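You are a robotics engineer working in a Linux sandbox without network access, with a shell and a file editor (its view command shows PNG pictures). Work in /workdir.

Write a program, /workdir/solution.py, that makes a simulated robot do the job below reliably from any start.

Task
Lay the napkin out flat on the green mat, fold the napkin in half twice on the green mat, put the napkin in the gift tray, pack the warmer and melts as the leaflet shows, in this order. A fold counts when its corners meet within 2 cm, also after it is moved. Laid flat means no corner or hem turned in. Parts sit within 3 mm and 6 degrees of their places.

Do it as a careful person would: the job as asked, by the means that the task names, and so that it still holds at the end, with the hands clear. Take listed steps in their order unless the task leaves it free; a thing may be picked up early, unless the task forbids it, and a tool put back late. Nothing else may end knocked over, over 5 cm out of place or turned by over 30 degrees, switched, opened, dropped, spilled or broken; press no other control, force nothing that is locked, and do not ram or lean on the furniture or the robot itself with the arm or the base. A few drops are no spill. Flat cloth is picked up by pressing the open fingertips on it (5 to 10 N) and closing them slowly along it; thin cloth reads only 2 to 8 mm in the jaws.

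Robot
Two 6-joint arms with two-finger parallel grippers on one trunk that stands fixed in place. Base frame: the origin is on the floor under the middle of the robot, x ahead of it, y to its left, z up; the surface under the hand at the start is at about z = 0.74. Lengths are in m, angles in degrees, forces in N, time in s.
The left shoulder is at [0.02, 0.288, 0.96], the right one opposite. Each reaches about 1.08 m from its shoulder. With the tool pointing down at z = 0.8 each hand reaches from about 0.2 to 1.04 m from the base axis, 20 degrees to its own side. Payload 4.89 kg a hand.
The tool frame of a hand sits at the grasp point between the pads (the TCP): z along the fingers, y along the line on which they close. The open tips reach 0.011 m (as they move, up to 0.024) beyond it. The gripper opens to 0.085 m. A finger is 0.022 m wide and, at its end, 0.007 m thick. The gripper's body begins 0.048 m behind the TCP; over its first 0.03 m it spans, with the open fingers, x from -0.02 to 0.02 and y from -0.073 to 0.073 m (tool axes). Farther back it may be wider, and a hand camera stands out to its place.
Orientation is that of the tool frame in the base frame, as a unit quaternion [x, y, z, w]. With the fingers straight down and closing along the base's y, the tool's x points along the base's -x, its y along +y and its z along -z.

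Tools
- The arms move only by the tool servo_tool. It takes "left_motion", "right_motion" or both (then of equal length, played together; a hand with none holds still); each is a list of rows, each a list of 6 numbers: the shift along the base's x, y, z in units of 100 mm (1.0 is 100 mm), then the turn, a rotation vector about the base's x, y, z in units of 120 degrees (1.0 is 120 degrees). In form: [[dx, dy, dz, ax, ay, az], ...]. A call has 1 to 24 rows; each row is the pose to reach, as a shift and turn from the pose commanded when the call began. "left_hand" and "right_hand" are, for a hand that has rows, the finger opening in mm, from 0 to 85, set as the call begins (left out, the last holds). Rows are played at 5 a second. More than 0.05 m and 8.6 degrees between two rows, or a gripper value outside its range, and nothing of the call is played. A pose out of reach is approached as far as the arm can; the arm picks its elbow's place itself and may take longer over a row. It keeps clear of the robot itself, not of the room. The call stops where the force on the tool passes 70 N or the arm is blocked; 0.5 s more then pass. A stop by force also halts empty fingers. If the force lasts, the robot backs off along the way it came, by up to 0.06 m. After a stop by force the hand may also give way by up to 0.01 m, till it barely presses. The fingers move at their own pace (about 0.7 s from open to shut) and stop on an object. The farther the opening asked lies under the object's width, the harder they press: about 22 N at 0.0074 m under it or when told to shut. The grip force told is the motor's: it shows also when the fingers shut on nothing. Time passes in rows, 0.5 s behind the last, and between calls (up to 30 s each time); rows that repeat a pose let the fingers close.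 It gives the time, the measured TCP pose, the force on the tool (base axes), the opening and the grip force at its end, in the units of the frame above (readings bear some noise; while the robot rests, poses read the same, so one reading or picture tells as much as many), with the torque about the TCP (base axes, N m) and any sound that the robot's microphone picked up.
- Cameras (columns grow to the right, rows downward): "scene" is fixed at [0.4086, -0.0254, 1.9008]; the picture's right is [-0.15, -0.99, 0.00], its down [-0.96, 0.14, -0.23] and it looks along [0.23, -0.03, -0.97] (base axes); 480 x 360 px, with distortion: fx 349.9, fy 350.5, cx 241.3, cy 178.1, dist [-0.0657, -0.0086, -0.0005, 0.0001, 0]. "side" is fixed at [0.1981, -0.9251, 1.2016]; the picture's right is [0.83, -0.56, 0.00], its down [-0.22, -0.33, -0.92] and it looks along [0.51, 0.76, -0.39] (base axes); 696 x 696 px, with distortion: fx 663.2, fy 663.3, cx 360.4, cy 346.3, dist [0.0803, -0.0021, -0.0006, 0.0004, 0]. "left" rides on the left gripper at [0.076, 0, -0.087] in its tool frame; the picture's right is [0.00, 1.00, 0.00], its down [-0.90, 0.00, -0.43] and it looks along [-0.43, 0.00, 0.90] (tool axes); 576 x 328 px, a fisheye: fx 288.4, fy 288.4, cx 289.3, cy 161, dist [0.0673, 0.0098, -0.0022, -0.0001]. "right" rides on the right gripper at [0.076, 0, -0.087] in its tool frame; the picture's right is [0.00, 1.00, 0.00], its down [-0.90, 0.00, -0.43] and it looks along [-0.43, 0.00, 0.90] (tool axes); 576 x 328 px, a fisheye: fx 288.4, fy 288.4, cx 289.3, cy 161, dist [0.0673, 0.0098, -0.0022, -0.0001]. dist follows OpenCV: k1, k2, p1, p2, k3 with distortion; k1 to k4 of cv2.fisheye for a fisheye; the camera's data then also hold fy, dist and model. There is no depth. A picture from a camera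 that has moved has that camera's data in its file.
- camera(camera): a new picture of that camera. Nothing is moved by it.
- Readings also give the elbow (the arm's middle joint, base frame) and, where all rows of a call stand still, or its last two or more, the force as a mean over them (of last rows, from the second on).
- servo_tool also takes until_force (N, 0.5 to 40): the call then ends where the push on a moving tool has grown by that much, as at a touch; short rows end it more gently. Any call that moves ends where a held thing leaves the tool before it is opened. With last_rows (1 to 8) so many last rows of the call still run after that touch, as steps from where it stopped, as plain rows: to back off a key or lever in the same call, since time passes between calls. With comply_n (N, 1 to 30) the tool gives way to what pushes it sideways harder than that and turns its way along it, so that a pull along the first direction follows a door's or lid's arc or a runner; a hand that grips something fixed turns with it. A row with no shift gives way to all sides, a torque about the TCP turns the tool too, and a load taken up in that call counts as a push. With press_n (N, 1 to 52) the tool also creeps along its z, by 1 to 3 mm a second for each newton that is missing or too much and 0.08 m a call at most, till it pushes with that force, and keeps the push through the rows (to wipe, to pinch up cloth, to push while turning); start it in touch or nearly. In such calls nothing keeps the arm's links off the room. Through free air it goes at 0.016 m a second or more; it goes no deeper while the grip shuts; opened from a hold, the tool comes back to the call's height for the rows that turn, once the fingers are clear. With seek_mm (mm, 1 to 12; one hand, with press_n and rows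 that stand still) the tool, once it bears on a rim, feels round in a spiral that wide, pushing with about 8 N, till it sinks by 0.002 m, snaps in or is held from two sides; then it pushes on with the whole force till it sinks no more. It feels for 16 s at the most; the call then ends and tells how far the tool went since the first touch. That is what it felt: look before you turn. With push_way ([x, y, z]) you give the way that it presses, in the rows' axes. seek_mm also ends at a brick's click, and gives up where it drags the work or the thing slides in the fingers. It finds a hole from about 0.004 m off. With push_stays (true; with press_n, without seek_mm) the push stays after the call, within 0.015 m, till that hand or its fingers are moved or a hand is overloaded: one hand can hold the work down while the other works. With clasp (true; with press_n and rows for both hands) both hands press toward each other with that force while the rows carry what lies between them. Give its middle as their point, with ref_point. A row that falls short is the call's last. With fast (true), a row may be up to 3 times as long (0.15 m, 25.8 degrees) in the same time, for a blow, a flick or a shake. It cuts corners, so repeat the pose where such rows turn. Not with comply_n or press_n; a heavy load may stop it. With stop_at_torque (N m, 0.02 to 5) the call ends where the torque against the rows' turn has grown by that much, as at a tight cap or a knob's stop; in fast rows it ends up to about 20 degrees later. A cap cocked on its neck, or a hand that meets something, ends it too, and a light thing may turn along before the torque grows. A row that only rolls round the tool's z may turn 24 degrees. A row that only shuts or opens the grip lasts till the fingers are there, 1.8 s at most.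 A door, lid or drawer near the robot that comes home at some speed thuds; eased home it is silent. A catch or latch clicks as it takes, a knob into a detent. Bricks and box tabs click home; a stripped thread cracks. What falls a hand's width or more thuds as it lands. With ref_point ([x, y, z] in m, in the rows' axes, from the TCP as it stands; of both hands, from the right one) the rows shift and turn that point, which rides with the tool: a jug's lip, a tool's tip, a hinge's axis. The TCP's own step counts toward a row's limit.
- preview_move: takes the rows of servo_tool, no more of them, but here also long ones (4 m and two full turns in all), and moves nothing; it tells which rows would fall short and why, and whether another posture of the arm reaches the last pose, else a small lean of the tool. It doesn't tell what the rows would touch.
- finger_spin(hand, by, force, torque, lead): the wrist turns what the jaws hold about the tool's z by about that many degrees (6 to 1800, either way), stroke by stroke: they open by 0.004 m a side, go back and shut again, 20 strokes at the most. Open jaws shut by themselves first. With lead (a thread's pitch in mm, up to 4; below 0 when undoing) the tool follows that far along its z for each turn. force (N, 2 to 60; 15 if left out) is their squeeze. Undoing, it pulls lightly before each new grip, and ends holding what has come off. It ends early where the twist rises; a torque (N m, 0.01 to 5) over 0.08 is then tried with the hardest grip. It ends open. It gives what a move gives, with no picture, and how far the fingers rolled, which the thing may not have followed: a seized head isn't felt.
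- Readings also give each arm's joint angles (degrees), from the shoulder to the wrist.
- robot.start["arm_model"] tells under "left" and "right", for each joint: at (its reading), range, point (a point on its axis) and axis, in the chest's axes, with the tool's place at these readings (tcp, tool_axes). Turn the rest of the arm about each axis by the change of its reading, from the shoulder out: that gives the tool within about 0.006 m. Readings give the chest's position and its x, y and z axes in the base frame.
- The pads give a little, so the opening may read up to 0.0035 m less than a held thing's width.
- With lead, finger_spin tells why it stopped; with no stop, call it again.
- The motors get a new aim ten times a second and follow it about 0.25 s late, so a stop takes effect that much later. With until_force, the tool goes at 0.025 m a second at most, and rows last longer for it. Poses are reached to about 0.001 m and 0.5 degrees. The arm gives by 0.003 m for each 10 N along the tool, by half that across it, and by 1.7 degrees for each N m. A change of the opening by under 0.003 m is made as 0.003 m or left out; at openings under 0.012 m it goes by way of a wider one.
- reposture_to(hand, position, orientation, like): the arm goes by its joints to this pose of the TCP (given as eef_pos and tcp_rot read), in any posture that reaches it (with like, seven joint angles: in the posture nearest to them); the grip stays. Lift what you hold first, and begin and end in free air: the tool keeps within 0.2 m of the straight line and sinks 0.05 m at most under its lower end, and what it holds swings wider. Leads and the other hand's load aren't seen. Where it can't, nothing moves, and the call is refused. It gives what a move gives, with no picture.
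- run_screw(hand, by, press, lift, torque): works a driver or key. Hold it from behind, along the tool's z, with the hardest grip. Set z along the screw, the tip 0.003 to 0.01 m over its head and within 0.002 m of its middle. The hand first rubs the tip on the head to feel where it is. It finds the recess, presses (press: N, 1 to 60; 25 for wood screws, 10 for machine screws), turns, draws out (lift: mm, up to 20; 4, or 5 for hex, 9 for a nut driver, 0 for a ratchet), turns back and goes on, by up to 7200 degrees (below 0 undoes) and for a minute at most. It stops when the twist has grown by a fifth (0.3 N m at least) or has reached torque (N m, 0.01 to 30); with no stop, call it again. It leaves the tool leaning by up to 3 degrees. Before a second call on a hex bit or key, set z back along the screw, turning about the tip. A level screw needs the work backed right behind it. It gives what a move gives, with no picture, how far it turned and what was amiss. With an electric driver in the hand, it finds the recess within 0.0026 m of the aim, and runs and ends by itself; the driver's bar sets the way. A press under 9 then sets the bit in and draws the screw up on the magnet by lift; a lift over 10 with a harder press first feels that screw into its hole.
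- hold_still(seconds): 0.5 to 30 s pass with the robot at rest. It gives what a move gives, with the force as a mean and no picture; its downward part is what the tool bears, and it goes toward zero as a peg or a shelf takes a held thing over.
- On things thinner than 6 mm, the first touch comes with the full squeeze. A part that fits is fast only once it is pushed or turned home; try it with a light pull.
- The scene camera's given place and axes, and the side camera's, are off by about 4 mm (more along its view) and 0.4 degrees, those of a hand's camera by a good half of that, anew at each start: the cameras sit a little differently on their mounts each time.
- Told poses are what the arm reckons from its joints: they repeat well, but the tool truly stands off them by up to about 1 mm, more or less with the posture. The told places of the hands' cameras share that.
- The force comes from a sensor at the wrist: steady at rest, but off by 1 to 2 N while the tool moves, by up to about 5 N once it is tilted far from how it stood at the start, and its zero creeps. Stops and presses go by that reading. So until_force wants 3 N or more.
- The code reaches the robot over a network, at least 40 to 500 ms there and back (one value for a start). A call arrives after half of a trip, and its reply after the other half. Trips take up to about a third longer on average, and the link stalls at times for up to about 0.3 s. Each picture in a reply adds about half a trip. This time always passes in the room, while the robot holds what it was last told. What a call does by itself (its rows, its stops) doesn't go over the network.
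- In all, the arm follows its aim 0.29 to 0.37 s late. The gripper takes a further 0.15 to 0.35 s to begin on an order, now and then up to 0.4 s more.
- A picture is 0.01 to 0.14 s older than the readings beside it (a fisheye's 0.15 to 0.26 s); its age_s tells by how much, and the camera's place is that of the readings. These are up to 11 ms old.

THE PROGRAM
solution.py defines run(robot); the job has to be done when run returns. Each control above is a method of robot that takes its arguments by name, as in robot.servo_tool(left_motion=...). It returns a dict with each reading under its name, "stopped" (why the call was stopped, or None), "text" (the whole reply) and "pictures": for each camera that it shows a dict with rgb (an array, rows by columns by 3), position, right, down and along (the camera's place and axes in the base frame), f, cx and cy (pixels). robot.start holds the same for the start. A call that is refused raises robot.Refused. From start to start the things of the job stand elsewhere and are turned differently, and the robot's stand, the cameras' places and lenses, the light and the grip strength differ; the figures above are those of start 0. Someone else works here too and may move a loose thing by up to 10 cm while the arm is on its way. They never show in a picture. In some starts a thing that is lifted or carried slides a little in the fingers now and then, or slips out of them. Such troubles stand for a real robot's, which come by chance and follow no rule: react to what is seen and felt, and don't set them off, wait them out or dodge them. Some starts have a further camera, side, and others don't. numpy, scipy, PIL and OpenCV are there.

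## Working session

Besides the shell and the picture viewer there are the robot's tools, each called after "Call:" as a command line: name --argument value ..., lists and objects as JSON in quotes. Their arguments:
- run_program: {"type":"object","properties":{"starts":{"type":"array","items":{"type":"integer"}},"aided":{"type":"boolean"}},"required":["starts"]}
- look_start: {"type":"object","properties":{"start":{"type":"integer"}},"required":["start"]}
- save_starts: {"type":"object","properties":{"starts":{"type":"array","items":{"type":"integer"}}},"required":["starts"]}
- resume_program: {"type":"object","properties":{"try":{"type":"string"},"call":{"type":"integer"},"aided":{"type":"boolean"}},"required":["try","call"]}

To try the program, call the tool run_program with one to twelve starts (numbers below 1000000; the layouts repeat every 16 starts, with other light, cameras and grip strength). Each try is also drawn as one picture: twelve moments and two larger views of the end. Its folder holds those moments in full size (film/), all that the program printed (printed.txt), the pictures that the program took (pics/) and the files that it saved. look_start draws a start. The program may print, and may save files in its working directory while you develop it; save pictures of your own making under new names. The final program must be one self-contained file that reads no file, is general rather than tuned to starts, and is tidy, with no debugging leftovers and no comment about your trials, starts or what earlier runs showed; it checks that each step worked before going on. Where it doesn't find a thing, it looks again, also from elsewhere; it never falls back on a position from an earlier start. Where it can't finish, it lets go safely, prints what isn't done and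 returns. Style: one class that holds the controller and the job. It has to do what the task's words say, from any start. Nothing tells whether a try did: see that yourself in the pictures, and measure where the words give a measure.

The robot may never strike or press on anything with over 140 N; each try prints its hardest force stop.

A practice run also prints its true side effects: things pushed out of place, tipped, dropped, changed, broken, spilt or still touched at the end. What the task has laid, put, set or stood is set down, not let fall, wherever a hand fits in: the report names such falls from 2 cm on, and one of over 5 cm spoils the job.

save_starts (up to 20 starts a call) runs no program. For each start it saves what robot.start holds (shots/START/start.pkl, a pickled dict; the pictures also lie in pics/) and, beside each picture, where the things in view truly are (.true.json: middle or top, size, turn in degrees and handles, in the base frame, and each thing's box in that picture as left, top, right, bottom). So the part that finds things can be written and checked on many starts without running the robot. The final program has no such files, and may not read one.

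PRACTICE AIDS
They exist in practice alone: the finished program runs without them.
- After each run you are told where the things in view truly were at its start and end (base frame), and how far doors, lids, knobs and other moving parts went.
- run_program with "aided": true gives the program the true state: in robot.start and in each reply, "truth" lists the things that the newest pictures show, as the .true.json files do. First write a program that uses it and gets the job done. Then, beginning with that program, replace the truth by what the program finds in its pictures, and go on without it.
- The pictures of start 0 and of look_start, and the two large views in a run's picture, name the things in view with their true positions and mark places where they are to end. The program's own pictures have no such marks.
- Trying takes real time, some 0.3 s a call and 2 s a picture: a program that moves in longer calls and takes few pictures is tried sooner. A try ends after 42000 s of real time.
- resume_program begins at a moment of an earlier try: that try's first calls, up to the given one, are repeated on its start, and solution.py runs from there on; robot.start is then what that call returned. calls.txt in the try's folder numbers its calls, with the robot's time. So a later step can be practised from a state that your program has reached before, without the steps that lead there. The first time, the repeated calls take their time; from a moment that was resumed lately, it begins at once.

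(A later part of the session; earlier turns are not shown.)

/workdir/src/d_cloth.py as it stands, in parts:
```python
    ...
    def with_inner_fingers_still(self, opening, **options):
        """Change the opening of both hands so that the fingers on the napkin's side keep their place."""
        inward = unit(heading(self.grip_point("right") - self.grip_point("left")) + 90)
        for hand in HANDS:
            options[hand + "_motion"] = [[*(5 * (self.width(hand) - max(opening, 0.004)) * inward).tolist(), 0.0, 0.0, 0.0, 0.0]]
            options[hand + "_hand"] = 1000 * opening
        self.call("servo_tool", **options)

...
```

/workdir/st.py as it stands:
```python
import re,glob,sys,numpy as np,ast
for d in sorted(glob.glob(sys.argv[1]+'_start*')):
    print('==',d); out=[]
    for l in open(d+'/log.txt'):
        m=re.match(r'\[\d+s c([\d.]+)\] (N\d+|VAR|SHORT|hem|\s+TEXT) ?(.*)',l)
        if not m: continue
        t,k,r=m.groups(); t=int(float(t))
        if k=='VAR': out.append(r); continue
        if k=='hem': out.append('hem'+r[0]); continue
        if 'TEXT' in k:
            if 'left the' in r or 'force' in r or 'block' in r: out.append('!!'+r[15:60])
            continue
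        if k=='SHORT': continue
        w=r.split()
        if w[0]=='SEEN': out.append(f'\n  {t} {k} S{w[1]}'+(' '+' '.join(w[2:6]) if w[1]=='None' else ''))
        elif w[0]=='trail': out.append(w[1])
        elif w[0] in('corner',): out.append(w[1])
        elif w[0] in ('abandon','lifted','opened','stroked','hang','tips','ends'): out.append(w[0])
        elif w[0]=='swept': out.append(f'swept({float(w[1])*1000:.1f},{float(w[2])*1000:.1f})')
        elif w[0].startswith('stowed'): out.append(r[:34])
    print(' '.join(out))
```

Call:
run_program --starts '[52,53,54,55,56,57,58,59,60,61,62,63]' --aided true

```text
start 52: the program ran to its end; ended at 510 s after 231 calls; force stops 0; side effects: gift napkin is still touched; picture: runs/034_start52/film.png
truly, at the start (base frame, m): napkin middle [0.788, 0.305, 0.762], its own corners [[0.717, 0.354, 0.748], [0.738, 0.261, 0.741], [0.724, 0.298, 0.748], [0.841, 0.342, 0.781]], 18% lying open; green mat top [0.748, 0.298, 0.74], turned -90.0 degrees; gift tray top [0.635, -0.057, 0.758], turned -90.0 degrees; beeswax tealight middle [0.588, -0.227, 0.764], turned -90.0 degrees; melt warmer middle [0.811, -0.226, 0.781], turned -159.0 degrees; warmer dish middle [0.769, -0.347, 0.762], turned -90.0 degrees; pink wax melt middle [0.679, -0.362, 0.762], turned -90.0 degrees; green wax melt middle [0.737, -0.232, 0.762], turned 13.0 degrees; orange wax melt middle [0.651, -0.298, 0.762], turned 160.0 degrees; purple wax melt middle [0.702, -0.305, 0.762], turned -172.0 degrees; red wax melt middle [0.532, -0.409, 0.762], turned 41.0 degrees; gift board middle [0.686, -0.172, 0.746], turned -90.0 degrees; gift tray middle [0.682, -0.057, 0.765], turned -90.0 degrees
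truly, at the end (base frame, m): napkin middle [0.809, 0.233, 0.744], its own corners [[0.895, 0.305, 0.745], [0.873, 0.298, 0.742], [0.907, 0.293, 0.743], [0.877, 0.316, 0.753]], 26% lying open; green mat top [0.748, 0.298, 0.74], turned -90.0 degrees; gift tray top [0.635, -0.057, 0.758], turned -90.0 degrees; beeswax tealight middle [0.588, -0.227, 0.764], turned -90.0 degrees; melt warmer middle [0.811, -0.226, 0.781], turned -159.0 degrees; warmer dish middle [0.769, -0.347, 0.762], turned -90.0 degrees; pink wax melt middle [0.679, -0.362, 0.762], turned -90.0 degrees; green wax melt middle [0.737, -0.232, 0.762], turned 13.0 degrees; orange wax melt middle [0.651, -0.298, 0.762], turned 160.0 degrees; purple wax melt middle [0.702, -0.305, 0.762], turned -172.0 degrees; red wax melt middle [0.532, -0.409, 0.762], turned 41.0 degrees; gift tray middle [0.682, -0.057, 0.765], turned -90.0 degrees; gift leaflet middle [1.041, -0.185, 0.873], turned -74.0 degrees; gift board middle [0.686, -0.172, 0.746], turned -90.0 degrees
cap

start 53: the program ran to its end; ended at 501 s after 352 calls; force stops 0; side effects: gift napkin is still touched; picture: runs/034_start53/film.png
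truly, at the start (base frame, m): napkin middle [0.742, 0.257, 0.763], its own corners [[0.656, 0.305, 0.742], [0.71, 0.211, 0.741], [0.683, 0.242, 0.76], [0.885, 0.238, 0.741]], 21% lying open; green mat top [0.798, 0.248, 0.74], turned -90.0 degrees; gift tray top [0.685, -0.107, 0.758], turned -90.0 degrees; beeswax tealight middle [0.638, -0.277, 0.764], turned -90.0 degrees; melt warmer middle [0.804, -0.285, 0.781], turned 76.0 degrees; warmer dish middle [0.87, -0.397, 0.762], turned -110.0 degrees; pink wax melt middle [0.728, -0.265, 0.762], turned -11.0 degrees; green wax melt middle [0.657, -0.376, 0.762], turned -68.0 degrees; orange wax melt middle [0.888, -0.315, 0.762], turned -149.0 degrees; purple wax melt middle [0.716, -0.315, 0.762], turned -23.0 degrees; red wax melt middle [0.624, -0.474, 0.756], turned 122.0 degrees; gift board middle [0.736, -0.222, 0.746], turned -90.0 degrees; gift tray middle [0.732, -0.107, 0.765], turned -90.0 degrees
truly, at the end (base frame, m): napkin middle [0.964, 0.337, 0.75], its own corners [[0.851, 0.283, 0.741], [0.88, 0.329, 0.743], [0.871, 0.316, 0.758], [0.92, 0.319, 0.741]], 23% lying open; green mat top [0.798, 0.248, 0.74], turned -90.0 degrees; gift tray top [0.685, -0.107, 0.758], turned -90.0 degrees; beeswax tealight middle [0.638, -0.277, 0.764], turned -90.0 degrees; melt warmer middle [0.804, -0.285, 0.781], turned 76.0 degrees; warmer dish middle [0.87, -0.397, 0.762], turned -110.0 degrees; pink wax melt middle [0.728, -0.265, 0.762], turned -11.0 degrees; green wax melt middle [0.657, -0.376, 0.762], turned -68.0 degrees; orange wax melt middle [0.888, -0.315, 0.762], turned -149.0 degrees; purple wax melt middle [0.716, -0.315, 0.762], turned -23.0 degrees; red wax melt middle [0.624, -0.474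, 0.756], turned 122.0 degrees; gift board middle [0.736, -0.222, 0.746], turned -90.0 degrees; gift tray middle [0.732, -0.107, 0.765], turned -90.0 degrees
cap

start 54: the program ran to its end; ended at 517 s after 281 calls; force stops 0; side effects: gift napkin is still touched; picture: runs/034_start54/film.png
truly, at the start (base frame, m): napkin middle [0.755, 0.252, 0.764], its own corners [[0.656, 0.276, 0.741], [0.73, 0.193, 0.741], [0.729, 0.228, 0.793], [0.885, 0.302, 0.742]], 22% lying open; green mat top [0.748, 0.298, 0.74], turned -90.0 degrees; gift tray top [0.635, -0.057, 0.758], turned -90.0 degrees; beeswax tealight middle [0.588, -0.227, 0.764], turned -90.0 degrees; melt warmer middle [0.787, -0.236, 0.781], turned 34.0 degrees; warmer dish middle [0.8, -0.36, 0.762], turned -44.0 degrees; pink wax melt middle [0.679, -0.362, 0.762], turned -90.0 degrees; green wax melt middle [0.679, -0.222, 0.762], turned -90.0 degrees; orange wax melt middle [0.605, -0.279, 0.762], turned 71.0 degrees; purple wax melt middle [0.679, -0.292, 0.762], turned -90.0 degrees; red wax melt middle [0.654, -0.439, 0.755], turned 4.0 degrees; gift board middle [0.686, -0.172, 0.746], turned -90.0 degrees; gift tray middle [0.682, -0.057, 0.765], turned -90.0 degrees
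truly, at the end (base frame, m): napkin middle [0.876, 0.359, 0.752], its own corners [[1.007, 0.418, 0.76], [0.71, 0.424, 0.75], [0.923, 0.387, 0.741], [0.992, 0.393, 0.741]], 27% lying open; green mat top [0.748, 0.298, 0.74], turned -90.0 degrees; gift tray top [0.635, -0.057, 0.758], turned -90.0 degrees; beeswax tealight middle [0.588, -0.227, 0.764], turned -90.0 degrees; melt warmer middle [0.787, -0.236, 0.781], turned 34.0 degrees; warmer dish middle [0.8, -0.36, 0.762], turned -44.0 degrees; pink wax melt middle [0.679, -0.362, 0.762], turned -90.0 degrees; green wax melt middle [0.679, -0.222, 0.762], turned -90.0 degrees; orange wax melt middle [0.605, -0.279, 0.762], turned 71.0 degrees; purple wax melt middle [0.679, -0.292, 0.762], turned -90.0 degrees; red wax melt middle [0.654, -0.439, 0.755], turned 4.0 degrees; gift board middle [0.686, -0.172, 0.746], turned -90.0 degrees; gift tray middle [0.682, -0.057, 0.765], turned -90.0 degrees
cap

start 55: the program ran to its end; ended at 530 s after 270 calls; force stops 0; side effects: gift napkin is still touched; picture: runs/034_start55/film.png
truly, at the start (base frame, m): napkin middle [0.651, 0.195, 0.762], its own corners [[0.554, 0.209, 0.753], [0.63, 0.126, 0.741], [0.599, 0.166, 0.77], [0.681, 0.287, 0.742]], 19% lying open; green mat top [0.698, 0.148, 0.74], turned -90.0 degrees; gift tray top [0.585, -0.207, 0.758], turned -90.0 degrees; beeswax tealight middle [0.539, -0.363, 0.764], turned -86.0 degrees; melt warmer middle [0.755, -0.407, 0.781], turned -123.0 degrees; warmer dish middle [0.719, -0.497, 0.762], turned -90.0 degrees; pink wax melt middle [0.655, -0.426, 0.762], turned -83.0 degrees; green wax melt middle [0.598, -0.374, 0.762], turned 23.0 degrees; orange wax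 melt middle [0.559, -0.512, 0.762], turned -90.0 degrees; purple wax melt middle [0.592, -0.44, 0.762], turned -55.0 degrees; red wax melt middle [0.482, -0.431, 0.762], turned 47.0 degrees; gift leaflet middle [0.928, -0.345, 0.873], turned -91.0 degrees; gift board middle [0.636, -0.322, 0.746], turned -90.0 degrees; gift tray middle [0.632, -0.207, 0.765], turned -90.0 degrees; blue t-shirt middle [0.827, -0.697, 0.775], its own corners (two of the hem, then the upper outer ends) [[0.746, -0.692, 0.742], [0.822, -0.674, 0.741], [0.843, -0.795, 0.741], [0.766, -0.624, 0.743]], the middle of its top edge [0.919, -0.75, 0.742], 17% lying open
truly, at the end (base frame, m): napkin middle [0.325, 0.034, 0.75], its own corners [[0.377, 0.054, 0.967], [0.37, -0.038, 0.678], [0.348, 0.018, 0.546], [0.343, 0.092, 0.67]], 9% lying open; green mat top [0.698, 0.148, 0.74], turned -90.0 degrees; gift tray top [0.585, -0.207, 0.758], turned -90.0 degrees; beeswax tealight middle [0.539, -0.363, 0.764], turned -86.0 degrees; melt warmer middle [0.755, -0.407, 0.781], turned -123.0 degrees; warmer dish middle [0.719, -0.497, 0.762], turned -90.0 degrees; pink wax melt middle [0.655, -0.426, 0.762], turned -83.0 degrees; green wax melt middle [0.598, -0.374, 0.762], turned 23.0 degrees; orange wax melt middle [0.559, -0.512, 0.762], turned -90.0 degrees; purple wax melt middle [0.592, -0.44, 0.762], turned -55.0 degrees; red wax melt middle [0.482, -0.431, 0.762], turned 47.0 degrees; gift board middle [0.636, -0.322, 0.746], turned -90.0 degrees; gift tray middle [0.632, -0.207, 0.765], turned -90.0 degrees; gift leaflet middle [0.928, -0.345, 0.873], turned -91.0 degrees
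cap

start 56: the program ran to its end; ended at 529 s after 366 calls; force stops 0; side effects: gift napkin is still touched; picture: runs/034_start56/film.png
truly, at the start (base frame, m): napkin middle [0.666, 0.095, 0.764], its own corners [[0.575, 0.089, 0.742], [0.624, -0.002, 0.741], [0.619, 0.026, 0.744], [0.714, 0.221, 0.754]], 21% lying open; green mat top [0.648, 0.148, 0.74], turned -90.0 degrees; gift tray top [0.535, -0.207, 0.758], turned -90.0 degrees; beeswax tealight middle [0.489, -0.377, 0.764], turned -90.0 degrees; melt warmer middle [0.691, -0.377, 0.781], turned -73.0 degrees; warmer dish middle [0.72, -0.478, 0.762], turned 21.0 degrees; pink wax melt middle [0.574, -0.464, 0.762], turned 95.0 degrees; green wax melt middle [0.602, -0.396, 0.762], turned -163.0 degrees; orange wax melt middle [0.509, -0.512, 0.762], turned -90.0 degrees; purple wax melt middle [0.521, -0.449, 0.762], turned 180.0 degrees; red wax melt middle [0.423, -0.405, 0.762], turned 90.0 degrees; gift board middle [0.586, -0.322, 0.746], turned -90.0 degrees; gift tray middle [0.582, -0.207, 0.765], turned -90.0 degrees; gift leaflet middle [0.929, -0.261, 0.873], turned -107.0 degrees
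truly, at the end (base frame, m): napkin middle [0.549, 0.065, 0.747], its own corners [[0.496, 0.014, 0.779], [0.49, 0.014, 0.741], [0.492, 0.01, 0.765], [0.491, 0.021, 0.775]], 19% lying open; green mat top [0.648, 0.148, 0.74], turned -90.0 degrees; gift tray top [0.535, -0.207, 0.758], turned -90.0 degrees; beeswax tealight middle [0.489, -0.377, 0.764], turned -90.0 degrees; melt warmer middle [0.691, -0.377, 0.781], turned -73.0 degrees; warmer dish middle [0.72, -0.478, 0.762], turned 21.0 degrees; pink wax melt middle [0.574, -0.464, 0.762], turned 95.0 degrees; green wax melt middle [0.602, -0.396, 0.762], turned -163.0 degrees; orange wax melt middle [0.509, -0.512, 0.762], turned -90.0 degrees; purple wax melt middle [0.521, -0.449, 0.762], turned 180.0 degrees; red wax melt middle [0.423, -0.405, 0.762], turned 90.0 degrees; gift tray middle [0.582, -0.207, 0.765], turned -90.0 degrees; gift board middle [0.586, -0.322, 0.746], turned -90.0 degrees
cap

start 57: the program ran to its end; ended at 513 s after 267 calls; force stops 0; side effects: gift napkin is still touched; picture: runs/034_start57/film.png
truly, at the start (base frame, m): napkin middle [0.748, 0.209, 0.764], its own corners [[0.652, 0.206, 0.741], [0.734, 0.134, 0.741], [0.696, 0.156, 0.769], [0.799, 0.336, 0.741]], 19% lying open; green mat top [0.798, 0.248, 0.74], turned -90.0 degrees; gift tray top [0.685, -0.107, 0.758], turned -90.0 degrees; beeswax tealight middle [0.638, -0.277, 0.764], turned -90.0 degrees; melt warmer middle [0.846, -0.275, 0.781], turned -178.0 degrees; warmer dish middle [0.794, -0.404, 0.762], turned 107.0 degrees; pink wax melt middle [0.723, -0.251, 0.762], turned 107.0 degrees; green wax melt middle [0.884, -0.372, 0.762], turned 4.0 degrees; orange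 wax melt middle [0.764, -0.299, 0.762], turned -89.0 degrees; purple wax melt middle [0.678, -0.355, 0.762], turned -94.0 degrees; red wax melt middle [0.589, -0.447, 0.762], turned 141.0 degrees; gift board middle [0.736, -0.222, 0.746], turned -90.0 degrees; gift tray middle [0.732, -0.107, 0.765], turned -90.0 degrees; gift leaflet middle [1.075, -0.206, 0.873], turned -84.0 degrees
truly, at the end (base frame, m): napkin middle [0.688, 0.158, 0.748], its own corners [[0.641, 0.162, 0.752], [0.612, 0.129, 0.748], [0.62, 0.127, 0.763], [0.627, 0.127, 0.765]], 21% lying open; green mat top [0.798, 0.248, 0.74], turned -90.0 degrees; gift tray top [0.685, -0.107, 0.758], turned -90.0 degrees; beeswax tealight middle [0.638, -0.277, 0.764], turned -90.0 degrees; melt warmer middle [0.846, -0.275, 0.781], turned -178.0 degrees; warmer dish middle [0.794, -0.404, 0.762], turned 107.0 degrees; pink wax melt middle [0.723, -0.251, 0.762], turned 107.0 degrees; green wax melt middle [0.884, -0.372, 0.762], turned 4.0 degrees; orange wax melt middle [0.764, -0.299, 0.762], turned -89.0 degrees; purple wax melt middle [0.678, -0.355, 0.762], turned -94.0 degrees; red wax melt middle [0.589, -0.447, 0.762], turned 141.0 degrees; gift tray middle [0.732, -0.107, 0.765], turned -90.0 degrees; gift board middle [0.736, -0.222, 0.746], turned -90.0 degrees; gift leaflet middle [1.075, -0.206, 0.873], turned -84.0 degrees
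cap

start 58: the program ran to its end; ended at 475 s after 332 calls; force stops 0; side effects: gift napkin is still touched; picture: runs/034_start58/film.png
truly, at the start (base frame, m): napkin middle [0.718, 0.178, 0.764], its own corners [[0.618, 0.176, 0.749], [0.705, 0.099, 0.741], [0.67, 0.14, 0.78], [0.78, 0.305, 0.749]], 20% lying open; green mat top [0.748, 0.148, 0.74], turned -90.0 degrees; gift tray top [0.635, -0.207, 0.758], turned -90.0 degrees; beeswax tealight middle [0.623, -0.403, 0.764], turned -13.0 degrees; melt warmer middle [0.813, -0.376, 0.781], turned -101.0 degrees; warmer dish middle [0.769, -0.497, 0.762], turned -90.0 degrees; pink wax melt middle [0.693, -0.463, 0.762], turned 23.0 degrees; green wax melt middle [0.709, -0.41, 0.762], turned 2.0 degrees; orange wax melt middle [0.609, -0.512, 0.762], turned -90.0 degrees; purple wax melt middle [0.838, -0.478, 0.762], turned 45.0 degrees; red wax melt middle [0.539, -0.519, 0.762], turned 88.0 degrees; gift board middle [0.686, -0.322, 0.746], turned -90.0 degrees; gift tray middle [0.682, -0.207, 0.765], turned -90.0 degrees; gift leaflet middle [1.075, -0.266, 0.873], turned -99.0 degrees
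truly, at the end (base frame, m): napkin middle [0.904, 0.237, 0.751], its own corners [[0.811, 0.233, 0.741], [0.815, 0.233, 0.741], [0.801, 0.215, 0.756], [0.803, 0.224, 0.742]], 17% lying open; green mat top [0.748, 0.148, 0.74], turned -90.0 degrees; gift tray top [0.635, -0.207, 0.758], turned -90.0 degrees; beeswax tealight middle [0.623, -0.403, 0.764], turned -13.0 degrees; melt warmer middle [0.813, -0.376, 0.781], turned -101.0 degrees; warmer dish middle [0.769, -0.497, 0.762], turned -90.0 degrees; pink wax melt middle [0.693, -0.463, 0.762], turned 23.0 degrees; green wax melt middle [0.709, -0.41, 0.762], turned 2.0 degrees; orange wax melt middle [0.609, -0.512, 0.762], turned -90.0 degrees; purple wax melt middle [0.838, -0.478, 0.762], turned 45.0 degrees; red wax melt middle [0.539, -0.519, 0.762], turned 88.0 degrees; gift board middle [0.686, -0.322, 0.746], turned -90.0 degrees; gift tray middle [0.682, -0.207, 0.765], turned -90.0 degrees
cap

start 59: the program ran to its end; ended at 484 s after 223 calls; force stops 0; side effects: gift napkin is still touched; picture: runs/034_start59/film.png
truly, at the start (base frame, m): napkin middle [0.716, 0.134, 0.76], its own corners [[0.609, 0.141, 0.744], [0.667, 0.072, 0.741], [0.692, 0.065, 0.757], [0.815, 0.228, 0.757]], 25% lying open; green mat top [0.748, 0.148, 0.74], turned -90.0 degrees; gift tray top [0.635, -0.207, 0.758], turned -90.0 degrees; beeswax tealight middle [0.635, -0.355, 0.764], turned -84.0 degrees; melt warmer middle [0.769, -0.397, 0.781], turned -90.0 degrees; warmer dish middle [0.75, -0.494, 0.762], turned 36.0 degrees; pink wax melt middle [0.679, -0.512, 0.762], turned -90.0 degrees; green wax melt middle [0.834, -0.436, 0.762], turned -124.0 degrees; orange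 wax melt middle [0.598, -0.448, 0.762], turned -60.0 degrees; purple wax melt middle [0.676, -0.42, 0.762], turned 25.0 degrees; red wax melt middle [0.53, -0.396, 0.762], turned -110.0 degrees; gift tray middle [0.682, -0.207, 0.765], turned -90.0 degrees; gift board middle [0.686, -0.322, 0.746], turned -90.0 degrees
truly, at the end (base frame, m): napkin middle [0.786, 0.141, 0.745], its own corners [[0.824, -0.025, 0.753], [0.687, 0.096, 0.742], [0.849, 0.36, 0.75], [0.632, 0.171, 0.756]], 51% lying open; green mat top [0.748, 0.148, 0.74], turned -90.0 degrees; gift tray top [0.635, -0.207, 0.758], turned -90.0 degrees; beeswax tealight middle [0.635, -0.355, 0.764], turned -84.0 degrees; melt warmer middle [0.769, -0.397, 0.781], turned -90.0 degrees; warmer dish middle [0.75, -0.494, 0.762], turned 36.0 degrees; pink wax melt middle [0.679, -0.512, 0.762], turned -90.0 degrees; green wax melt middle [0.834, -0.436, 0.762], turned -124.0 degrees; orange wax melt middle [0.598, -0.448, 0.762], turned -60.0 degrees; purple wax melt middle [0.676, -0.42, 0.762], turned 25.0 degrees; red wax melt middle [0.53, -0.396, 0.762], turned -110.0 degrees; gift tray middle [0.682, -0.207, 0.765], turned -90.0 degrees; gift leaflet middle [1.086, -0.244, 0.873], turned -99.0 degrees; gift board middle [0.686, -0.322, 0.746], turned -90.0 degrees
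cap

start 60: the program ran to its end; ended at 478 s after 300 calls; force stops 0; side effects: gift napkin is still touched; picture: runs/034_start60/film.png
truly, at the start (base frame, m): napkin middle [0.615, 0.292, 0.763], its own corners [[0.543, 0.35, 0.743], [0.581, 0.238, 0.741], [0.591, 0.274, 0.801], [0.759, 0.303, 0.741]], 23% lying open; green mat top [0.598, 0.248, 0.74], turned -90.0 degrees; gift tray top [0.485, -0.107, 0.758], turned -90.0 degrees; beeswax tealight middle [0.69, -0.369, 0.764], turned 170.0 degrees; melt warmer middle [0.619, -0.297, 0.781], turned -90.0 degrees; warmer dish middle [0.619, -0.397, 0.762], turned -90.0 degrees; pink wax melt middle [0.468, -0.327, 0.762], turned 128.0 degrees; green wax melt middle [0.448, -0.381, 0.762], turned -81.0 degrees; orange wax melt middle [0.531, -0.4, 0.762], turned -59.0 degrees; purple wax melt middle [0.523, -0.324, 0.762], turned 85.0 degrees; red wax melt middle [0.398, -0.4, 0.762], turned -180.0 degrees; gift board middle [0.536, -0.222, 0.746], turned -90.0 degrees; gift tray middle [0.532, -0.107, 0.765], turned -90.0 degrees; gift leaflet middle [0.88, -0.136, 0.873], turned -99.0 degrees
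truly, at the end (base frame, m): napkin middle [0.487, 0.136, 0.75], its own corners [[0.424, 0.218, 0.741], [0.424, 0.217, 0.741], [0.425, 0.223, 0.748], [0.418, 0.21, 0.75]], 19% lying open; green mat top [0.598, 0.248, 0.74], turned -90.0 degrees; gift tray top [0.485, -0.107, 0.758], turned -90.0 degrees; beeswax tealight middle [0.69, -0.369, 0.764], turned 170.0 degrees; melt warmer middle [0.619, -0.297, 0.781], turned -90.0 degrees; warmer dish middle [0.619, -0.397, 0.762], turned -90.0 degrees; pink wax melt middle [0.468, -0.327, 0.762], turned 128.0 degrees; green wax melt middle [0.448, -0.381, 0.762], turned -81.0 degrees; orange wax melt middle [0.531, -0.4, 0.762], turned -59.0 degrees; purple wax melt middle [0.523, -0.324, 0.762], turned 85.0 degrees; red wax melt middle [0.398, -0.4, 0.762], turned -180.0 degrees; gift tray middle [0.532, -0.107, 0.765], turned -90.0 degrees; gift board middle [0.536, -0.222, 0.746], turned -90.0 degrees; gift leaflet middle [0.88, -0.136, 0.873], turned -99.0 degrees
cap

start 61: the program ran to its end; ended at 474 s after 216 calls; force stops 0; side effects: gift napkin is still touched; picture: runs/034_start61/film.png
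truly, at the start (base frame, m): napkin middle [0.689, 0.273, 0.763], its own corners [[0.604, 0.328, 0.741], [0.645, 0.228, 0.741], [0.636, 0.258, 0.799], [0.771, 0.376, 0.746]], 20% lying open; green mat top [0.648, 0.248, 0.74], turned -90.0 degrees; gift tray top [0.535, -0.107, 0.758], turned -90.0 degrees; beeswax tealight middle [0.488, -0.277, 0.764], turned -90.0 degrees; melt warmer middle [0.703, -0.271, 0.781], turned -6.0 degrees; warmer dish middle [0.703, -0.367, 0.762], turned -3.0 degrees; pink wax melt middle [0.567, -0.411, 0.762], turned -168.0 degrees; green wax melt middle [0.577, -0.257, 0.762], turned 31.0 degrees; orange wax melt middle [0.529, -0.353, 0.762], turned 114.0 degrees; purple wax melt middle [0.589, -0.332, 0.762], turned -41.0 degrees; red wax melt middle [0.43, -0.429, 0.762], turned -139.0 degrees; gift tray middle [0.582, -0.107, 0.765], turned -90.0 degrees; gift board middle [0.586, -0.222, 0.746], turned -90.0 degrees; gift leaflet middle [0.916, -0.214, 0.873], turned -89.0 degrees
truly, at the end (base frame, m): napkin middle [0.588, 0.265, 0.743], its own corners [[0.749, 0.096, 0.747], [0.708, 0.411, 0.745], [0.437, 0.435, 0.741], [0.442, 0.108, 0.741]], 87% lying open; green mat top [0.648, 0.248, 0.74], turned -90.0 degrees; gift tray top [0.535, -0.107, 0.758], turned -90.0 degrees; beeswax tealight middle [0.488, -0.277, 0.764], turned -90.0 degrees; melt warmer middle [0.703, -0.271, 0.781], turned -6.0 degrees; warmer dish middle [0.703, -0.367, 0.762], turned -3.0 degrees; pink wax melt middle [0.567, -0.411, 0.762], turned -168.0 degrees; green wax melt middle [0.577, -0.257, 0.762], turned 31.0 degrees; orange wax melt middle [0.529, -0.353, 0.762], turned 114.0 degrees; purple wax melt middle [0.589, -0.332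, 0.762], turned -41.0 degrees; red wax melt middle [0.43, -0.429, 0.762], turned -139.0 degrees; gift tray middle [0.582, -0.107, 0.765], turned -90.0 degrees; gift board middle [0.586, -0.222, 0.746], turned -90.0 degrees
cap

start 62: the program ran to its end; ended at 470 s after 311 calls; force stops 0; side effects: gift napkin is still touched; picture: runs/034_start62/film.png
truly, at the start (base frame, m): napkin middle [0.635, 0.229, 0.765], its own corners [[0.542, 0.235, 0.741], [0.607, 0.173, 0.741], [0.592, 0.174, 0.741], [0.672, 0.349, 0.753]], 17% lying open; green mat top [0.698, 0.248, 0.74], turned -90.0 degrees; gift tray top [0.585, -0.107, 0.758], turned -90.0 degrees; beeswax tealight middle [0.539, -0.277, 0.764], turned -90.0 degrees; melt warmer middle [0.708, -0.28, 0.781], turned 44.0 degrees; warmer dish middle [0.719, -0.397, 0.762], turned -90.0 degrees; pink wax melt middle [0.629, -0.412, 0.762], turned -90.0 degrees; green wax melt middle [0.61, -0.288, 0.762], turned 123.0 degrees; orange wax melt middle [0.559, -0.412, 0.762], turned -90.0 degrees; purple wax melt middle [0.629, -0.342, 0.762], turned -90.0 degrees; red wax melt middle [0.492, -0.46, 0.762], turned 130.0 degrees; gift board middle [0.636, -0.222, 0.746], turned -90.0 degrees; gift tray middle [0.632, -0.107, 0.765], turned -90.0 degrees; gift leaflet middle [0.982, -0.174, 0.873], turned -89.0 degrees
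truly, at the end (base frame, m): napkin middle [0.592, 0.146, 0.746], its own corners [[0.538, 0.219, 0.741], [0.54, 0.241, 0.741], [0.537, 0.241, 0.756], [0.532, 0.231, 0.757]], 23% lying open; green mat top [0.698, 0.248, 0.74], turned -90.0 degrees; gift tray top [0.585, -0.107, 0.758], turned -90.0 degrees; beeswax tealight middle [0.539, -0.277, 0.764], turned -90.0 degrees; melt warmer middle [0.708, -0.28, 0.781], turned 44.0 degrees; warmer dish middle [0.719, -0.397, 0.762], turned -90.0 degrees; pink wax melt middle [0.629, -0.412, 0.762], turned -90.0 degrees; green wax melt middle [0.61, -0.288, 0.762], turned 123.0 degrees; orange wax melt middle [0.559, -0.412, 0.762], turned -90.0 degrees; purple wax melt middle [0.629, -0.342, 0.762], turned -90.0 degrees; red wax melt middle [0.492, -0.46, 0.762], turned 130.0 degrees; gift tray middle [0.632, -0.107, 0.765], turned -90.0 degrees; gift board middle [0.636, -0.222, 0.746], turned -90.0 degrees; gift leaflet middle [0.982, -0.174, 0.873], turned -89.0 degrees
cap

start 63: the program ran to its end; ended at 497 s after 291 calls; force stops 0; side effects: gift napkin is still touched; picture: runs/034_start63/film.png
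truly, at the start (base frame, m): napkin middle [0.735, 0.15, 0.761], its own corners [[0.647, 0.212, 0.747], [0.703, 0.104, 0.741], [0.697, 0.116, 0.783], [0.866, 0.132, 0.741]], 22% lying open; green mat top [0.798, 0.148, 0.74], turned -90.0 degrees; gift tray top [0.685, -0.207, 0.758], turned -90.0 degrees; beeswax tealight middle [0.639, -0.377, 0.764], turned -90.0 degrees; melt warmer middle [0.834, -0.372, 0.781], turned 168.0 degrees; warmer dish middle [0.864, -0.462, 0.762], turned -171.0 degrees; pink wax melt middle [0.709, -0.499, 0.762], turned -124.0 degrees; green wax melt middle [0.689, -0.368, 0.762], turned 110.0 degrees; orange wax melt middle [0.669, -0.428, 0.762], turned -171.0 degrees; purple wax melt middle [0.8, -0.509, 0.762], turned -5.0 degrees; red wax melt middle [0.613, -0.497, 0.762], turned -94.0 degrees; gift board middle [0.736, -0.322, 0.746], turned -90.0 degrees; gift tray middle [0.732, -0.207, 0.765], turned -90.0 degrees
truly, at the end (base frame, m): napkin middle [0.438, 0.041, 0.791], its own corners [[0.531, 0.019, 0.67], [0.478, 0.056, 0.941], [0.464, 0.05, 0.959], [0.509, 0.048, 0.662]], 10% lying open; green mat top [0.798, 0.148, 0.74], turned -90.0 degrees; gift tray top [0.685, -0.207, 0.758], turned -90.0 degrees; beeswax tealight middle [0.639, -0.377, 0.764], turned -90.0 degrees; melt warmer middle [0.834, -0.372, 0.781], turned 168.0 degrees; warmer dish middle [0.864, -0.462, 0.762], turned -171.0 degrees; pink wax melt middle [0.709, -0.499, 0.762], turned -124.0 degrees; green wax melt middle [0.689, -0.368, 0.762], turned 110.0 degrees; orange wax melt middle [0.669, -0.428, 0.762], turned -171.0 degrees; purple wax melt middle [0.8, -0.509, 0.762], turned -5.0 degrees; red wax melt middle [0.613, -0.497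, 0.762], turned -94.0 degrees; gift board middle [0.736, -0.322, 0.746], turned -90.0 degrees; gift tray middle [0.732, -0.207, 0.765], turned -90.0 degrees
cap
```

```bash
cd /workdir && python3 st.py runs/034 | cut -c1-420
```

```text
== runs/034_start52
0.012 0.019 0.06 
  59 N1 SNone 1.7 1.4 6.6 4.4 L=0.320 L=0.392 L=0.411 d=0.279 hang 
  278 N11 SNone 2.4 0.3 2.8 5.6 L=0.419 d=0.275 hang 
  392 N17 SNone 1.3 0.7 0.5 0.3 hem1 hang 
  440 N20 S0 tips hang 
  475 N23 S1 ends swept(2.5,3.2) lifted ends ends opened
== runs/034_start53
0.02 0.019 0.06 
  44 N1 SNone 4.9 1.9 1.6 4.2 L=0.389 L=0.413 d=0.287 hang 
  169 N9 S0 tips hang 
  195 N12 S1 ends swept(9.7,3.6) lifted ends ends opened stroked 
  225 N20 S2 ends swept(10.1,9.7) stowed: not seen  TRUE open 0.24 t 
  269 N27 S2 ends swept(4.4,4.4) stowed: not seen  TRUE open 0.23 t 
  312 N34 S2 ends swept(4.0,8.0) stowed: not seen  TRUE open 0.22 t 
  357 N41 S2 ends swept(4.0,6.1) !!1 (left hand): the arm was blocked (arm near  stowed: not seen  TRUE open 0.23 t 
  401 N48 S2 ends swept(4.0,5.7) stowed: not seen  TRUE open 0.22 t 
  444 N55 S2 ends swept(8.8,3.2) !!14 (left hand): the arm was blocked (arm near abandon 
  476 N59 SNone 0.8 0.9 0.5 0.3
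== runs/034_start54
0.012 0.033 0.06 
  53 N1 SNone 2.2 8.9 1.9 2.5 L=0.330 L=0.436 d=0.296 hang 
  189 N9 S0 tips abandon 
  214 N12 SNone 0.4 0.2 0.3 0.2 hem1 hang 
  255 N15 S0 tips hang 
  283 N18 S1 ends swept(4.9,6.5) abandon 
  303 N22 S1 ends swept(3.2,2.9) lifted ends ends opened stroked 
  343 N30 S2 ends swept(12.1,4.9) stowed: not seen  TRUE open 0.24 t 
  402 N37 S2 ends swept(10.8,4.9) stowed: not seen  TRUE open 0.23 t 
  461 N44 SNone 0.5 0.9 2.2 0.4 L=0.199
== runs/034_start55
0.02 0.033 0.06 
  52 N1 SNone 3.9 2.4 0.8 4.2 L=0.364 L=0.424 d=0.286 abandon 
  214 N8 SNone 4.9 3.7 1.1 4.0 L=0.411 d=0.259 hang 
  298 N14 SNone 1.2 0.9 0.4 0.7 hem1 hang 
  355 N17 SNone 0.1 1.5 0.4 0.3 hem3 hang 
  409 N20 S0 tips hang 
  441 N23 S1 ends swept(8.7,1.5) abandon 
  464 N27 S1 ends swept(2.9,0.0) abandon 
  486 N31 S1 ends swept(2.9,1.5) abandon 
  507 N35 SNone 1.4 1.6 0.1 0.2
== runs/034_start56
0.012 0.019 0.05 
  49 N1 SNone 2.3 1.0 1.3 2.2 L=0.420 d=0.305 hang 
  127 N7 SNone 0.7 0.2 0.6 0.1 hem2 abandon 
  166 N9 SNone 0.4 0.2 0.5 1.3 hem0 hang 
  197 N12 S0 tips hang 
  227 N15 S1 ends swept(4.2,4.2) abandon 
  244 N19 S1 ends swept(4.6,2.7) lifted ends ends opened stroked 
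  274 N27 S2 ends swept(6.5,8.0) stowed: not seen  TRUE open 0.24 t 
  320 N34 S2 ends swept(6.5,3.0) !!14 (left hand): the arm was blocked (arm near abandon 
  353 N38 S2 ends swept(4.6,4.9) stowed: not seen  TRUE open 0.23 t 
  402 N45 S2 ends swept(6.8,5.3) !!14 (left hand): the arm was blocked (arm near abandon 
  436 N49 S2 ends swept(5.7,3.4) !!14 (left hand): the arm was blocked (arm near abandon 
  471 N53 S2 ends swept(5.3,3.4) !!14 (left hand): the arm was blocked (arm near abandon 
  505 N57 S2 ends swept(9.9,8.7)
== runs/034_start57
0.02 0.019 0.05 
  57 N1 SNone 5.7 4.7 2.2 3.0 L=0.388 L=0.426 d=0.301 hang 
  189 N9 SNone 0.8 0.2 1.3 0.3 hem0 hang 
  226 N12 SNone 0.9 0.9 1.1 0.2 hem1 hang 
  265 N15 S0 tips abandon 
  290 N18 SNone 0.3 1.2 0.2 1.0 hem1 hang 
  347 N21 S0 tips hang 
  377 N24 S1 ends swept(3.2,2.7) lifted ends ends opened stroked 
  416 N32 S2 ends swept(4.0,10.0) stowed: not seen  TRUE open 0.24 t 
  474 N39 S2 ends swept(2.7,4.7)
== runs/034_start58
0.012 0.033 0.05 
  45 N1 SNone 6.7 7.8 1.2 2.6 L=0.395 L=0.428 d=0.299 hang 
  179 N9 S0 tips hang 
  207 N12 S1 ends swept(2.4,3.2) lifted ends ends opened stroked 
  235 N20 S2 ends swept(6.4,6.4) stowed: not seen  TRUE open 0.25 t 
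  278 N27 S2 ends swept(4.0,10.4) stowed: not seen  TRUE open 0.24 t 
  321 N34 S2 ends swept(8.0,4.8) stowed: not seen  TRUE open 0.25 t 
  362 N41 S2 ends swept(9.6,5.6) !!14 (left hand): the arm was blocked (arm near abandon 
  394 N45 S2 ends swept(8.3,7.7) stowed: not seen  TRUE open 0.24 t 
  437 N52 SNone 1.2 0.7 0.4 2.3 L=0.181
== runs/034_start59
0.02 0.033 0.05 
  55 N1 SNone 5.6 2.4 2.6 1.7 L=0.284 L=0.425 d=0.296 hang 
  201 N9 SNone 0.2 0.7 0.5 1.9 hem0 hang 
  236 N12 SNone 0.4 0.6 0.4 0.4 hem1 hang 
  292 N15 SNone 0.4 0.1 0.3 0.2 hem2 hang 
  332 N18 SNone 0.4 0.1 0.5 0.3 hem0 abandon 
  369 N20 SNone 0.3 0.4 0.6 0.4 hem2 hang 
  411 N23 SNone 0.3 0.1 0.3 0.3 L=0.409
== runs/034_start60
0.012 0.019 0.06 
  50 N1 SNone 1.4 9.4 2.1 2.7 L=0.323 L=0.445 d=0.289 hang 
  192 N9 S0 tips hang 
  220 N12 S1 ends swept(3.1,2.9) lifted ends ends opened stroked 
  254 N20 S2 ends swept(5.7,3.9) stowed: not seen  TRUE open 0.24 t 
  305 N27 S2 ends swept(9.9,8.3) !!14 (left hand): the arm was blocked (arm near abandon 
  342 N31 S2 ends swept(4.7,5.2) stowed: not seen  TRUE open 0.24 t 
  394 N38 S2 ends swept(8.3,3.1) stowed: not seen  TRUE open 0.25 t 
  445 N45 S2 ends swept(3.9,8.1)
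== runs/034_start61
0.02 0.019 0.06 
  54 N1 SNone 8.0 2.5 7.3 4.5 L=0.401 d=0.269 hang 
  148 N7 SNone 5.6 0.1 4.4 5.6 L=0.394 L=0.431 d=0.289 hang 
  280 N15 SNone 0.7 0.1 1.5 1.6 hem0 hang 
  334 N18 SNone 1.4 0.3 0.9 0.9 hem1 !!15 (left hand): the held thing left the tool; abandon 
  371 N20 SNone 3.9 1.6 5.0 4.7 L=0.414 d=0.281 hang
== runs/034_start62
0.012 0.033 0.06 
  47 N1 SNone 3.9 11.2 1.3 1.7 L=0.416 d=0.294 hang 
  134 N7 SNone 0.5 0.2 0.2 2.4 hem1 hang 
  184 N10 S0 tips hang 
  210 N13 S1 ends swept(4.9,3.8) lifted ends ends opened stroked 
  242 N21 S2 ends swept(8.0,3.5) stowed: not seen  TRUE open 0.24 t 
  290 N28 S2 ends swept(5.3,3.2) !!15 (left hand): the arm was blocked (arm near abandon 
  325 N32 S2 ends swept(5.3,4.6) stowed: not seen  TRUE open 0.23 t 
  373 N39 S2 ends swept(4.9,5.6) stowed: not seen  TRUE open 0.24 t 
  422 N46 S2 ends swept(3.5,3.8) !!14 (left hand): the arm was blocked (arm near abandon 
  457 N50 SNone 0.7 0.7 0.6 1.5
== runs/034_start63
0.02 0.033 0.06 
  50 N1 SNone 6.8 1.9 1.3 3.8 L=0.342 L=0.429 d=0.298 hang 
  173 N9 SNone 3.2 0.6 0.4 1.1 hem1 hang 
  226 N12 S0 tips hang 
  254 N15 S1 ends swept(3.2,6.7) lifted ends ends opened stroked 
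  289 N23 S2 ends swept(9.9,7.5) stowed: not seen  TRUE open 0.24 t 
  341 N30 S2 ends swept(5.2,4.3) stowed: not seen  TRUE open 0.22 t 
  389 N37 S2 ends swept(6.7,2.9) stowed: not seen  TRUE open 0.21 t 
  440 N44 SNone 0.3 0.9 0.8 0.4 L=0.180
```

```bash
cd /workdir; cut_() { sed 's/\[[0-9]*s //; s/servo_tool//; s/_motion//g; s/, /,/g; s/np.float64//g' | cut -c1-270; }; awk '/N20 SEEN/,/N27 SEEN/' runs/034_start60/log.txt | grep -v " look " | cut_
```

```text
c254.3] N20 SEEN 2 0.3 0.2 0.6 0.7 [164 159 171 165] 0.007 area 0.0293 TRUE open 0.27 top 0.759 [[142,9,1],[133,17,1],[146,21,8],[134,12,14]]
c256.4]     {'right': 4}  |r [0.4338,-0.2919,1.1005][0.0,0.0,0.0] F[-0.1,0.7,-0.5] w0.0848 g0.1
c257.4]     {'right': 1}  |r [0.4339,-0.2918,1.1005][-0.0,0.0,-0.0] F[0.0,0.0,-0.3] w0.0848 g0.1
c260.7]     {'right': 8,'right_hand': 85.0}  |r [0.6227,-0.108,0.8996][0.0,0.0,0.0] F[-0.1,-0.5,-0.3] w0.0848 g0.0
c261.7]     {'right': 1}  |r [0.6227,-0.1083,0.8998][-0.0,0.0,0.0] F[0.3,-0.7,-0.5] w0.0848 g0.1
c261.7] calib right [531.3,-106.7,0.0,0.0,0.0,-5.6,0.0,0.0,0.0,0.0,0.0,0.0] 0.8913480926969506
c265.5]     {'left': 13,'left_hand': 68.0,'right': 13,'right_hand': 68.0}  |l [0.6014,0.2435,0.8095][-89.0,3.0,0.0] F[0.1,0.2,-0.4] w0.0684 g0.0 |r [0.6034,0.1151,0.8089][91.0,3.0,-0.0] F[-0.2,-1.0,0.4] w0.0681 g0.1
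c265.5] N21 ends [[-18.5,14.0],[-15.5,-149.5],[-22.2,17.7],[-19.6,-148.5]]  TRUE open 0.27 top 0.759 [[142,9,1],[133,17,1],[146,21,8],[134,12,14]]
c267.6]     {'left': 3,'right': 3}  |l [0.5965,0.2473,0.7622][-89.0,3.0,0.0] F[-0.1,-0.4,0.4] w0.0684 g0.1 |r [0.599,0.1197,0.7629][91.0,3.0,-0.0] F[0.2,-0.2,0.6] w0.0681 g0.1
c269.1]     {'press_n': 5,'left': 3,'right': 3}  |l [0.5972,0.2474,0.7589][-89.0,3.0,0.0] F[-0.3,0.0,4.6] w0.0689 g1.1 |r [0.5995,0.1199,0.7588][91.0,3.0,-0.0] F[-0.5,-1.1,3.8] w0.0681 g0.7
c270.9]     {'press_n': 5,'left': 1,'left_hand': (50.666666666666664),'right': 1,'right_hand': (50.666666666666664)}  |l [0.6059,0.2469,0.7621][-89.0,3.0,0.0] F[-3.2,-0.2,12.3] w0.0515 g3.9 |r [0.6071,0.1204,0.762][91.0,2.0,0.0] F[-4.6,-0.8,10.2] w0.0512 g3.2
c272.6]     {'press_n': 5,'left': 1,'left_hand': (33.333333333333336),'right': 1,'right_hand': (33.333333333333336)}  |l [0.6166,0.2472,0.7647][-89.0,3.0,0.0] F[0.7,-0.5,11.9] w0.0328 g1.9 |r [0.6168,0.1202,0.7644][91.0,3.0,0.0] F[-2.8,-2.1,12.6] w0.0328 g1.6
c274.4]     {'press_n': 5,'left': 1,'left_hand': (16.0),'right': 1,'right_hand': (16.0)}  |l [0.625,0.2474,0.7662][-89.0,3.0,0.0] F[0.4,-0.7,11.4] w0.014 g2.2 |r [0.6249,0.1207,0.7658][91.0,3.0,0.0] F[-1.4,0.3,9.5] w0.014 g3.8
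c276.5]     {'press_n': 5,'left': 1,'left_hand': 0.0,'right': 1,'right_hand': 0.0}  |l [0.6283,0.2466,0.7665][-89.0,3.0,0.0] F[-2.0,-1.4,6.8] w0.0057 g25.6 |r [0.6299,0.1211,0.766][91.0,3.0,1.0] F[-1.8,2.3,5.6] w0.0039 g37.3
c276.5] N22 swept 0.0057 0.0039  TRUE open 0.2 top 0.772 [[148,9,1],[139,17,1],[152,19,9],[139,13,14]]
c281.9]     {'left': 16,'right': 16}  |l [0.4242,0.1202,0.7732][-3.0,0.0,-0.0] F[1.4,0.4,-0.1] w0.0044 g37.7 |r [0.5483,0.1121,0.7731][179.0,1.0,-0.0] F[-1.3,0.2,0.6] w0.0039 g38.0
c281.9] SHORT left [0.001,0.006,-0.003,-2.77,0.34,-0.124]
c281.9] N23 swung  TRUE open 0.2 top 0.778 [[-173,-9,1],[-181,-18,1],[-180,-5,9],[-176,-19,14]]
c283.4]     {'left': 15,'right': 15}  |l [0.424,0.1066,0.7818][-2.0,0.0,0.0] F[2.1,-0.4,-0.7] w0.0044 g38.5 |r [0.548,0.0895,0.7888][180.0,0.0,-0.0] F[-2.3,0.8,-0.5] w0.0039 g37.9
c283.4] SHORT left [0.003,0.244,-0.01,-2.083,0.0,0.0]
c283.4] SHORT right [0.001,0.228,-0.003,0.208,0.114,-0.115]
c283.4] N24 landed  TRUE open 0.19 top 0.792 [[-166,-27,1],[-175,-35,1],[-173,-23,9],[-169,-37,14]]
c285.9]     {'press_n': 3,'left': 3,'right': 3}  |l [0.424,0.1064,0.7779][-2.0,0.0,0.0] F[2.2,-0.1,0.1] w0.0044 g37.5 |r [0.5482,0.0896,0.7844][180.0,0.0,-0.0] F[-3.0,0.3,-0.6] w0.0039 g38.1
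c287.3]     {'press_n': 3,'left': 3,'right': 3}  |l [0.4238,0.1065,0.7754][-2.0,-0.0,0.0] F[1.3,-0.2,0.6] w0.0044 g37.9 |r [0.548,0.0893,0.7799][180.0,0.0,-0.0] F[-3.0,0.0,0.0] w0.0039 g37.5
c288.8]     {'press_n': 3,'left': 3,'right': 3}  |l [0.4238,0.1064,0.7727][-2.0,-0.0,0.0] F[2.4,-0.7,-0.1] w0.0044 g37.8 |r [0.5483,0.0893,0.7763][180.0,0.0,-0.0] F[-2.8,-0.1,0.2] w0.0039 g37.8
c290.3]     {'press_n': 3,'left': 3,'right': 3}  |l [0.4243,0.1063,0.7697][-2.0,-0.0,0.0] F[1.0,-0.4,0.3] w0.0044 g37.9 |r [0.5481,0.0894,0.7736][180.0,0.0,-0.0] F[-1.6,0.5,0.8] w0.0039 g38.0
c292.0]     {'press_n': 3,'left': 1,'left_hand': 28.0,'right': 1,'right_hand': 28.0}  |l [0.4217,0.0953,0.77][-2.0,-0.0,0.0] F[-0.5,0.4,0.5] w0.0283 g0.0 |r [0.5469,0.0771,0.7732][180.0,0.0,-0.0] F[-0.5,0.0,-0.1] w0.0281 g0.1
c293.7]     {'press_n': 3,'left': 1,'left_hand': 52.0,'right': 1,'right_hand': 52.0}  |l [0.4205,0.0835,0.769][-2.0,-0.0,0.0] F[0.6,1.0,-0.6] w0.0525 g0.0 |r [0.5452,0.0653,0.7719][180.0,0.0,-0.0] F[-0.1,-0.2,-0.1] w0.052 g0.1
c293.7] N25 unpleated  TRUE open 0.24 top 0.763 [[-165,-26,1],[-174,-34,1],[-172,-23,9],[-169,-36,14]]
c295.9]     {'left': 4,'right': 4}  |l [0.4201,0.0836,0.8702][-2.0,0.0,0.0] F[0.0,0.1,-0.4] w0.0525 g0.1 |r [0.545,0.0656,0.87][180.0,0.0,-0.0] F[-0.1,-0.5,-0.5] w0.052 g0.0
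c301.6]     {'left': 24,'right': 24,'right_hand': 85.0}  |l [0.4741,0.5179,0.9998][-0.0,0.0,-0.0] F[-1.2,0.3,-0.3] w0.0525 g0.1 |r [0.4642,-0.1065,0.9803][0.0,0.0,-0.0] F[-0.2,-0.3,-0.3] w0.0848 g0.1
c302.6]     {'right': 1}  |r [0.4645,-0.1066,0.9801][0.0,0.0,-0.0] F[-0.2,-0.2,-0.5] w0.0848 g0.0
c302.6] N26 stowed: not seen  TRUE open 0.24 top 0.763 [[-165,-26,1],[-174,-34,1],[-172,-23,9],[-169,-36,14]]
c305.4]     {'left': 8,'left_hand': 85.0,'right': 8,'right_hand': 85.0}  |l [0.4837,0.2675,1.17][0.0,-0.0,0.0] F[-0.4,0.0,0.3] w0.0853 g0.1 |r [0.4244,-0.1923,1.0003][-0.0,0.0,0.0] F[-0.6,-0.7,0.3] w0.0848 g0.0
c305.4] N27 SEEN 2 0.2 0.6 0.2 0.3 [156 163 156 164] 0.005 area 0.0272 TRUE open 0.24 top 0.763 [[-165,-26,1],[-174,-34,1],[-172,-23,9],[-169,-36,14]]
```

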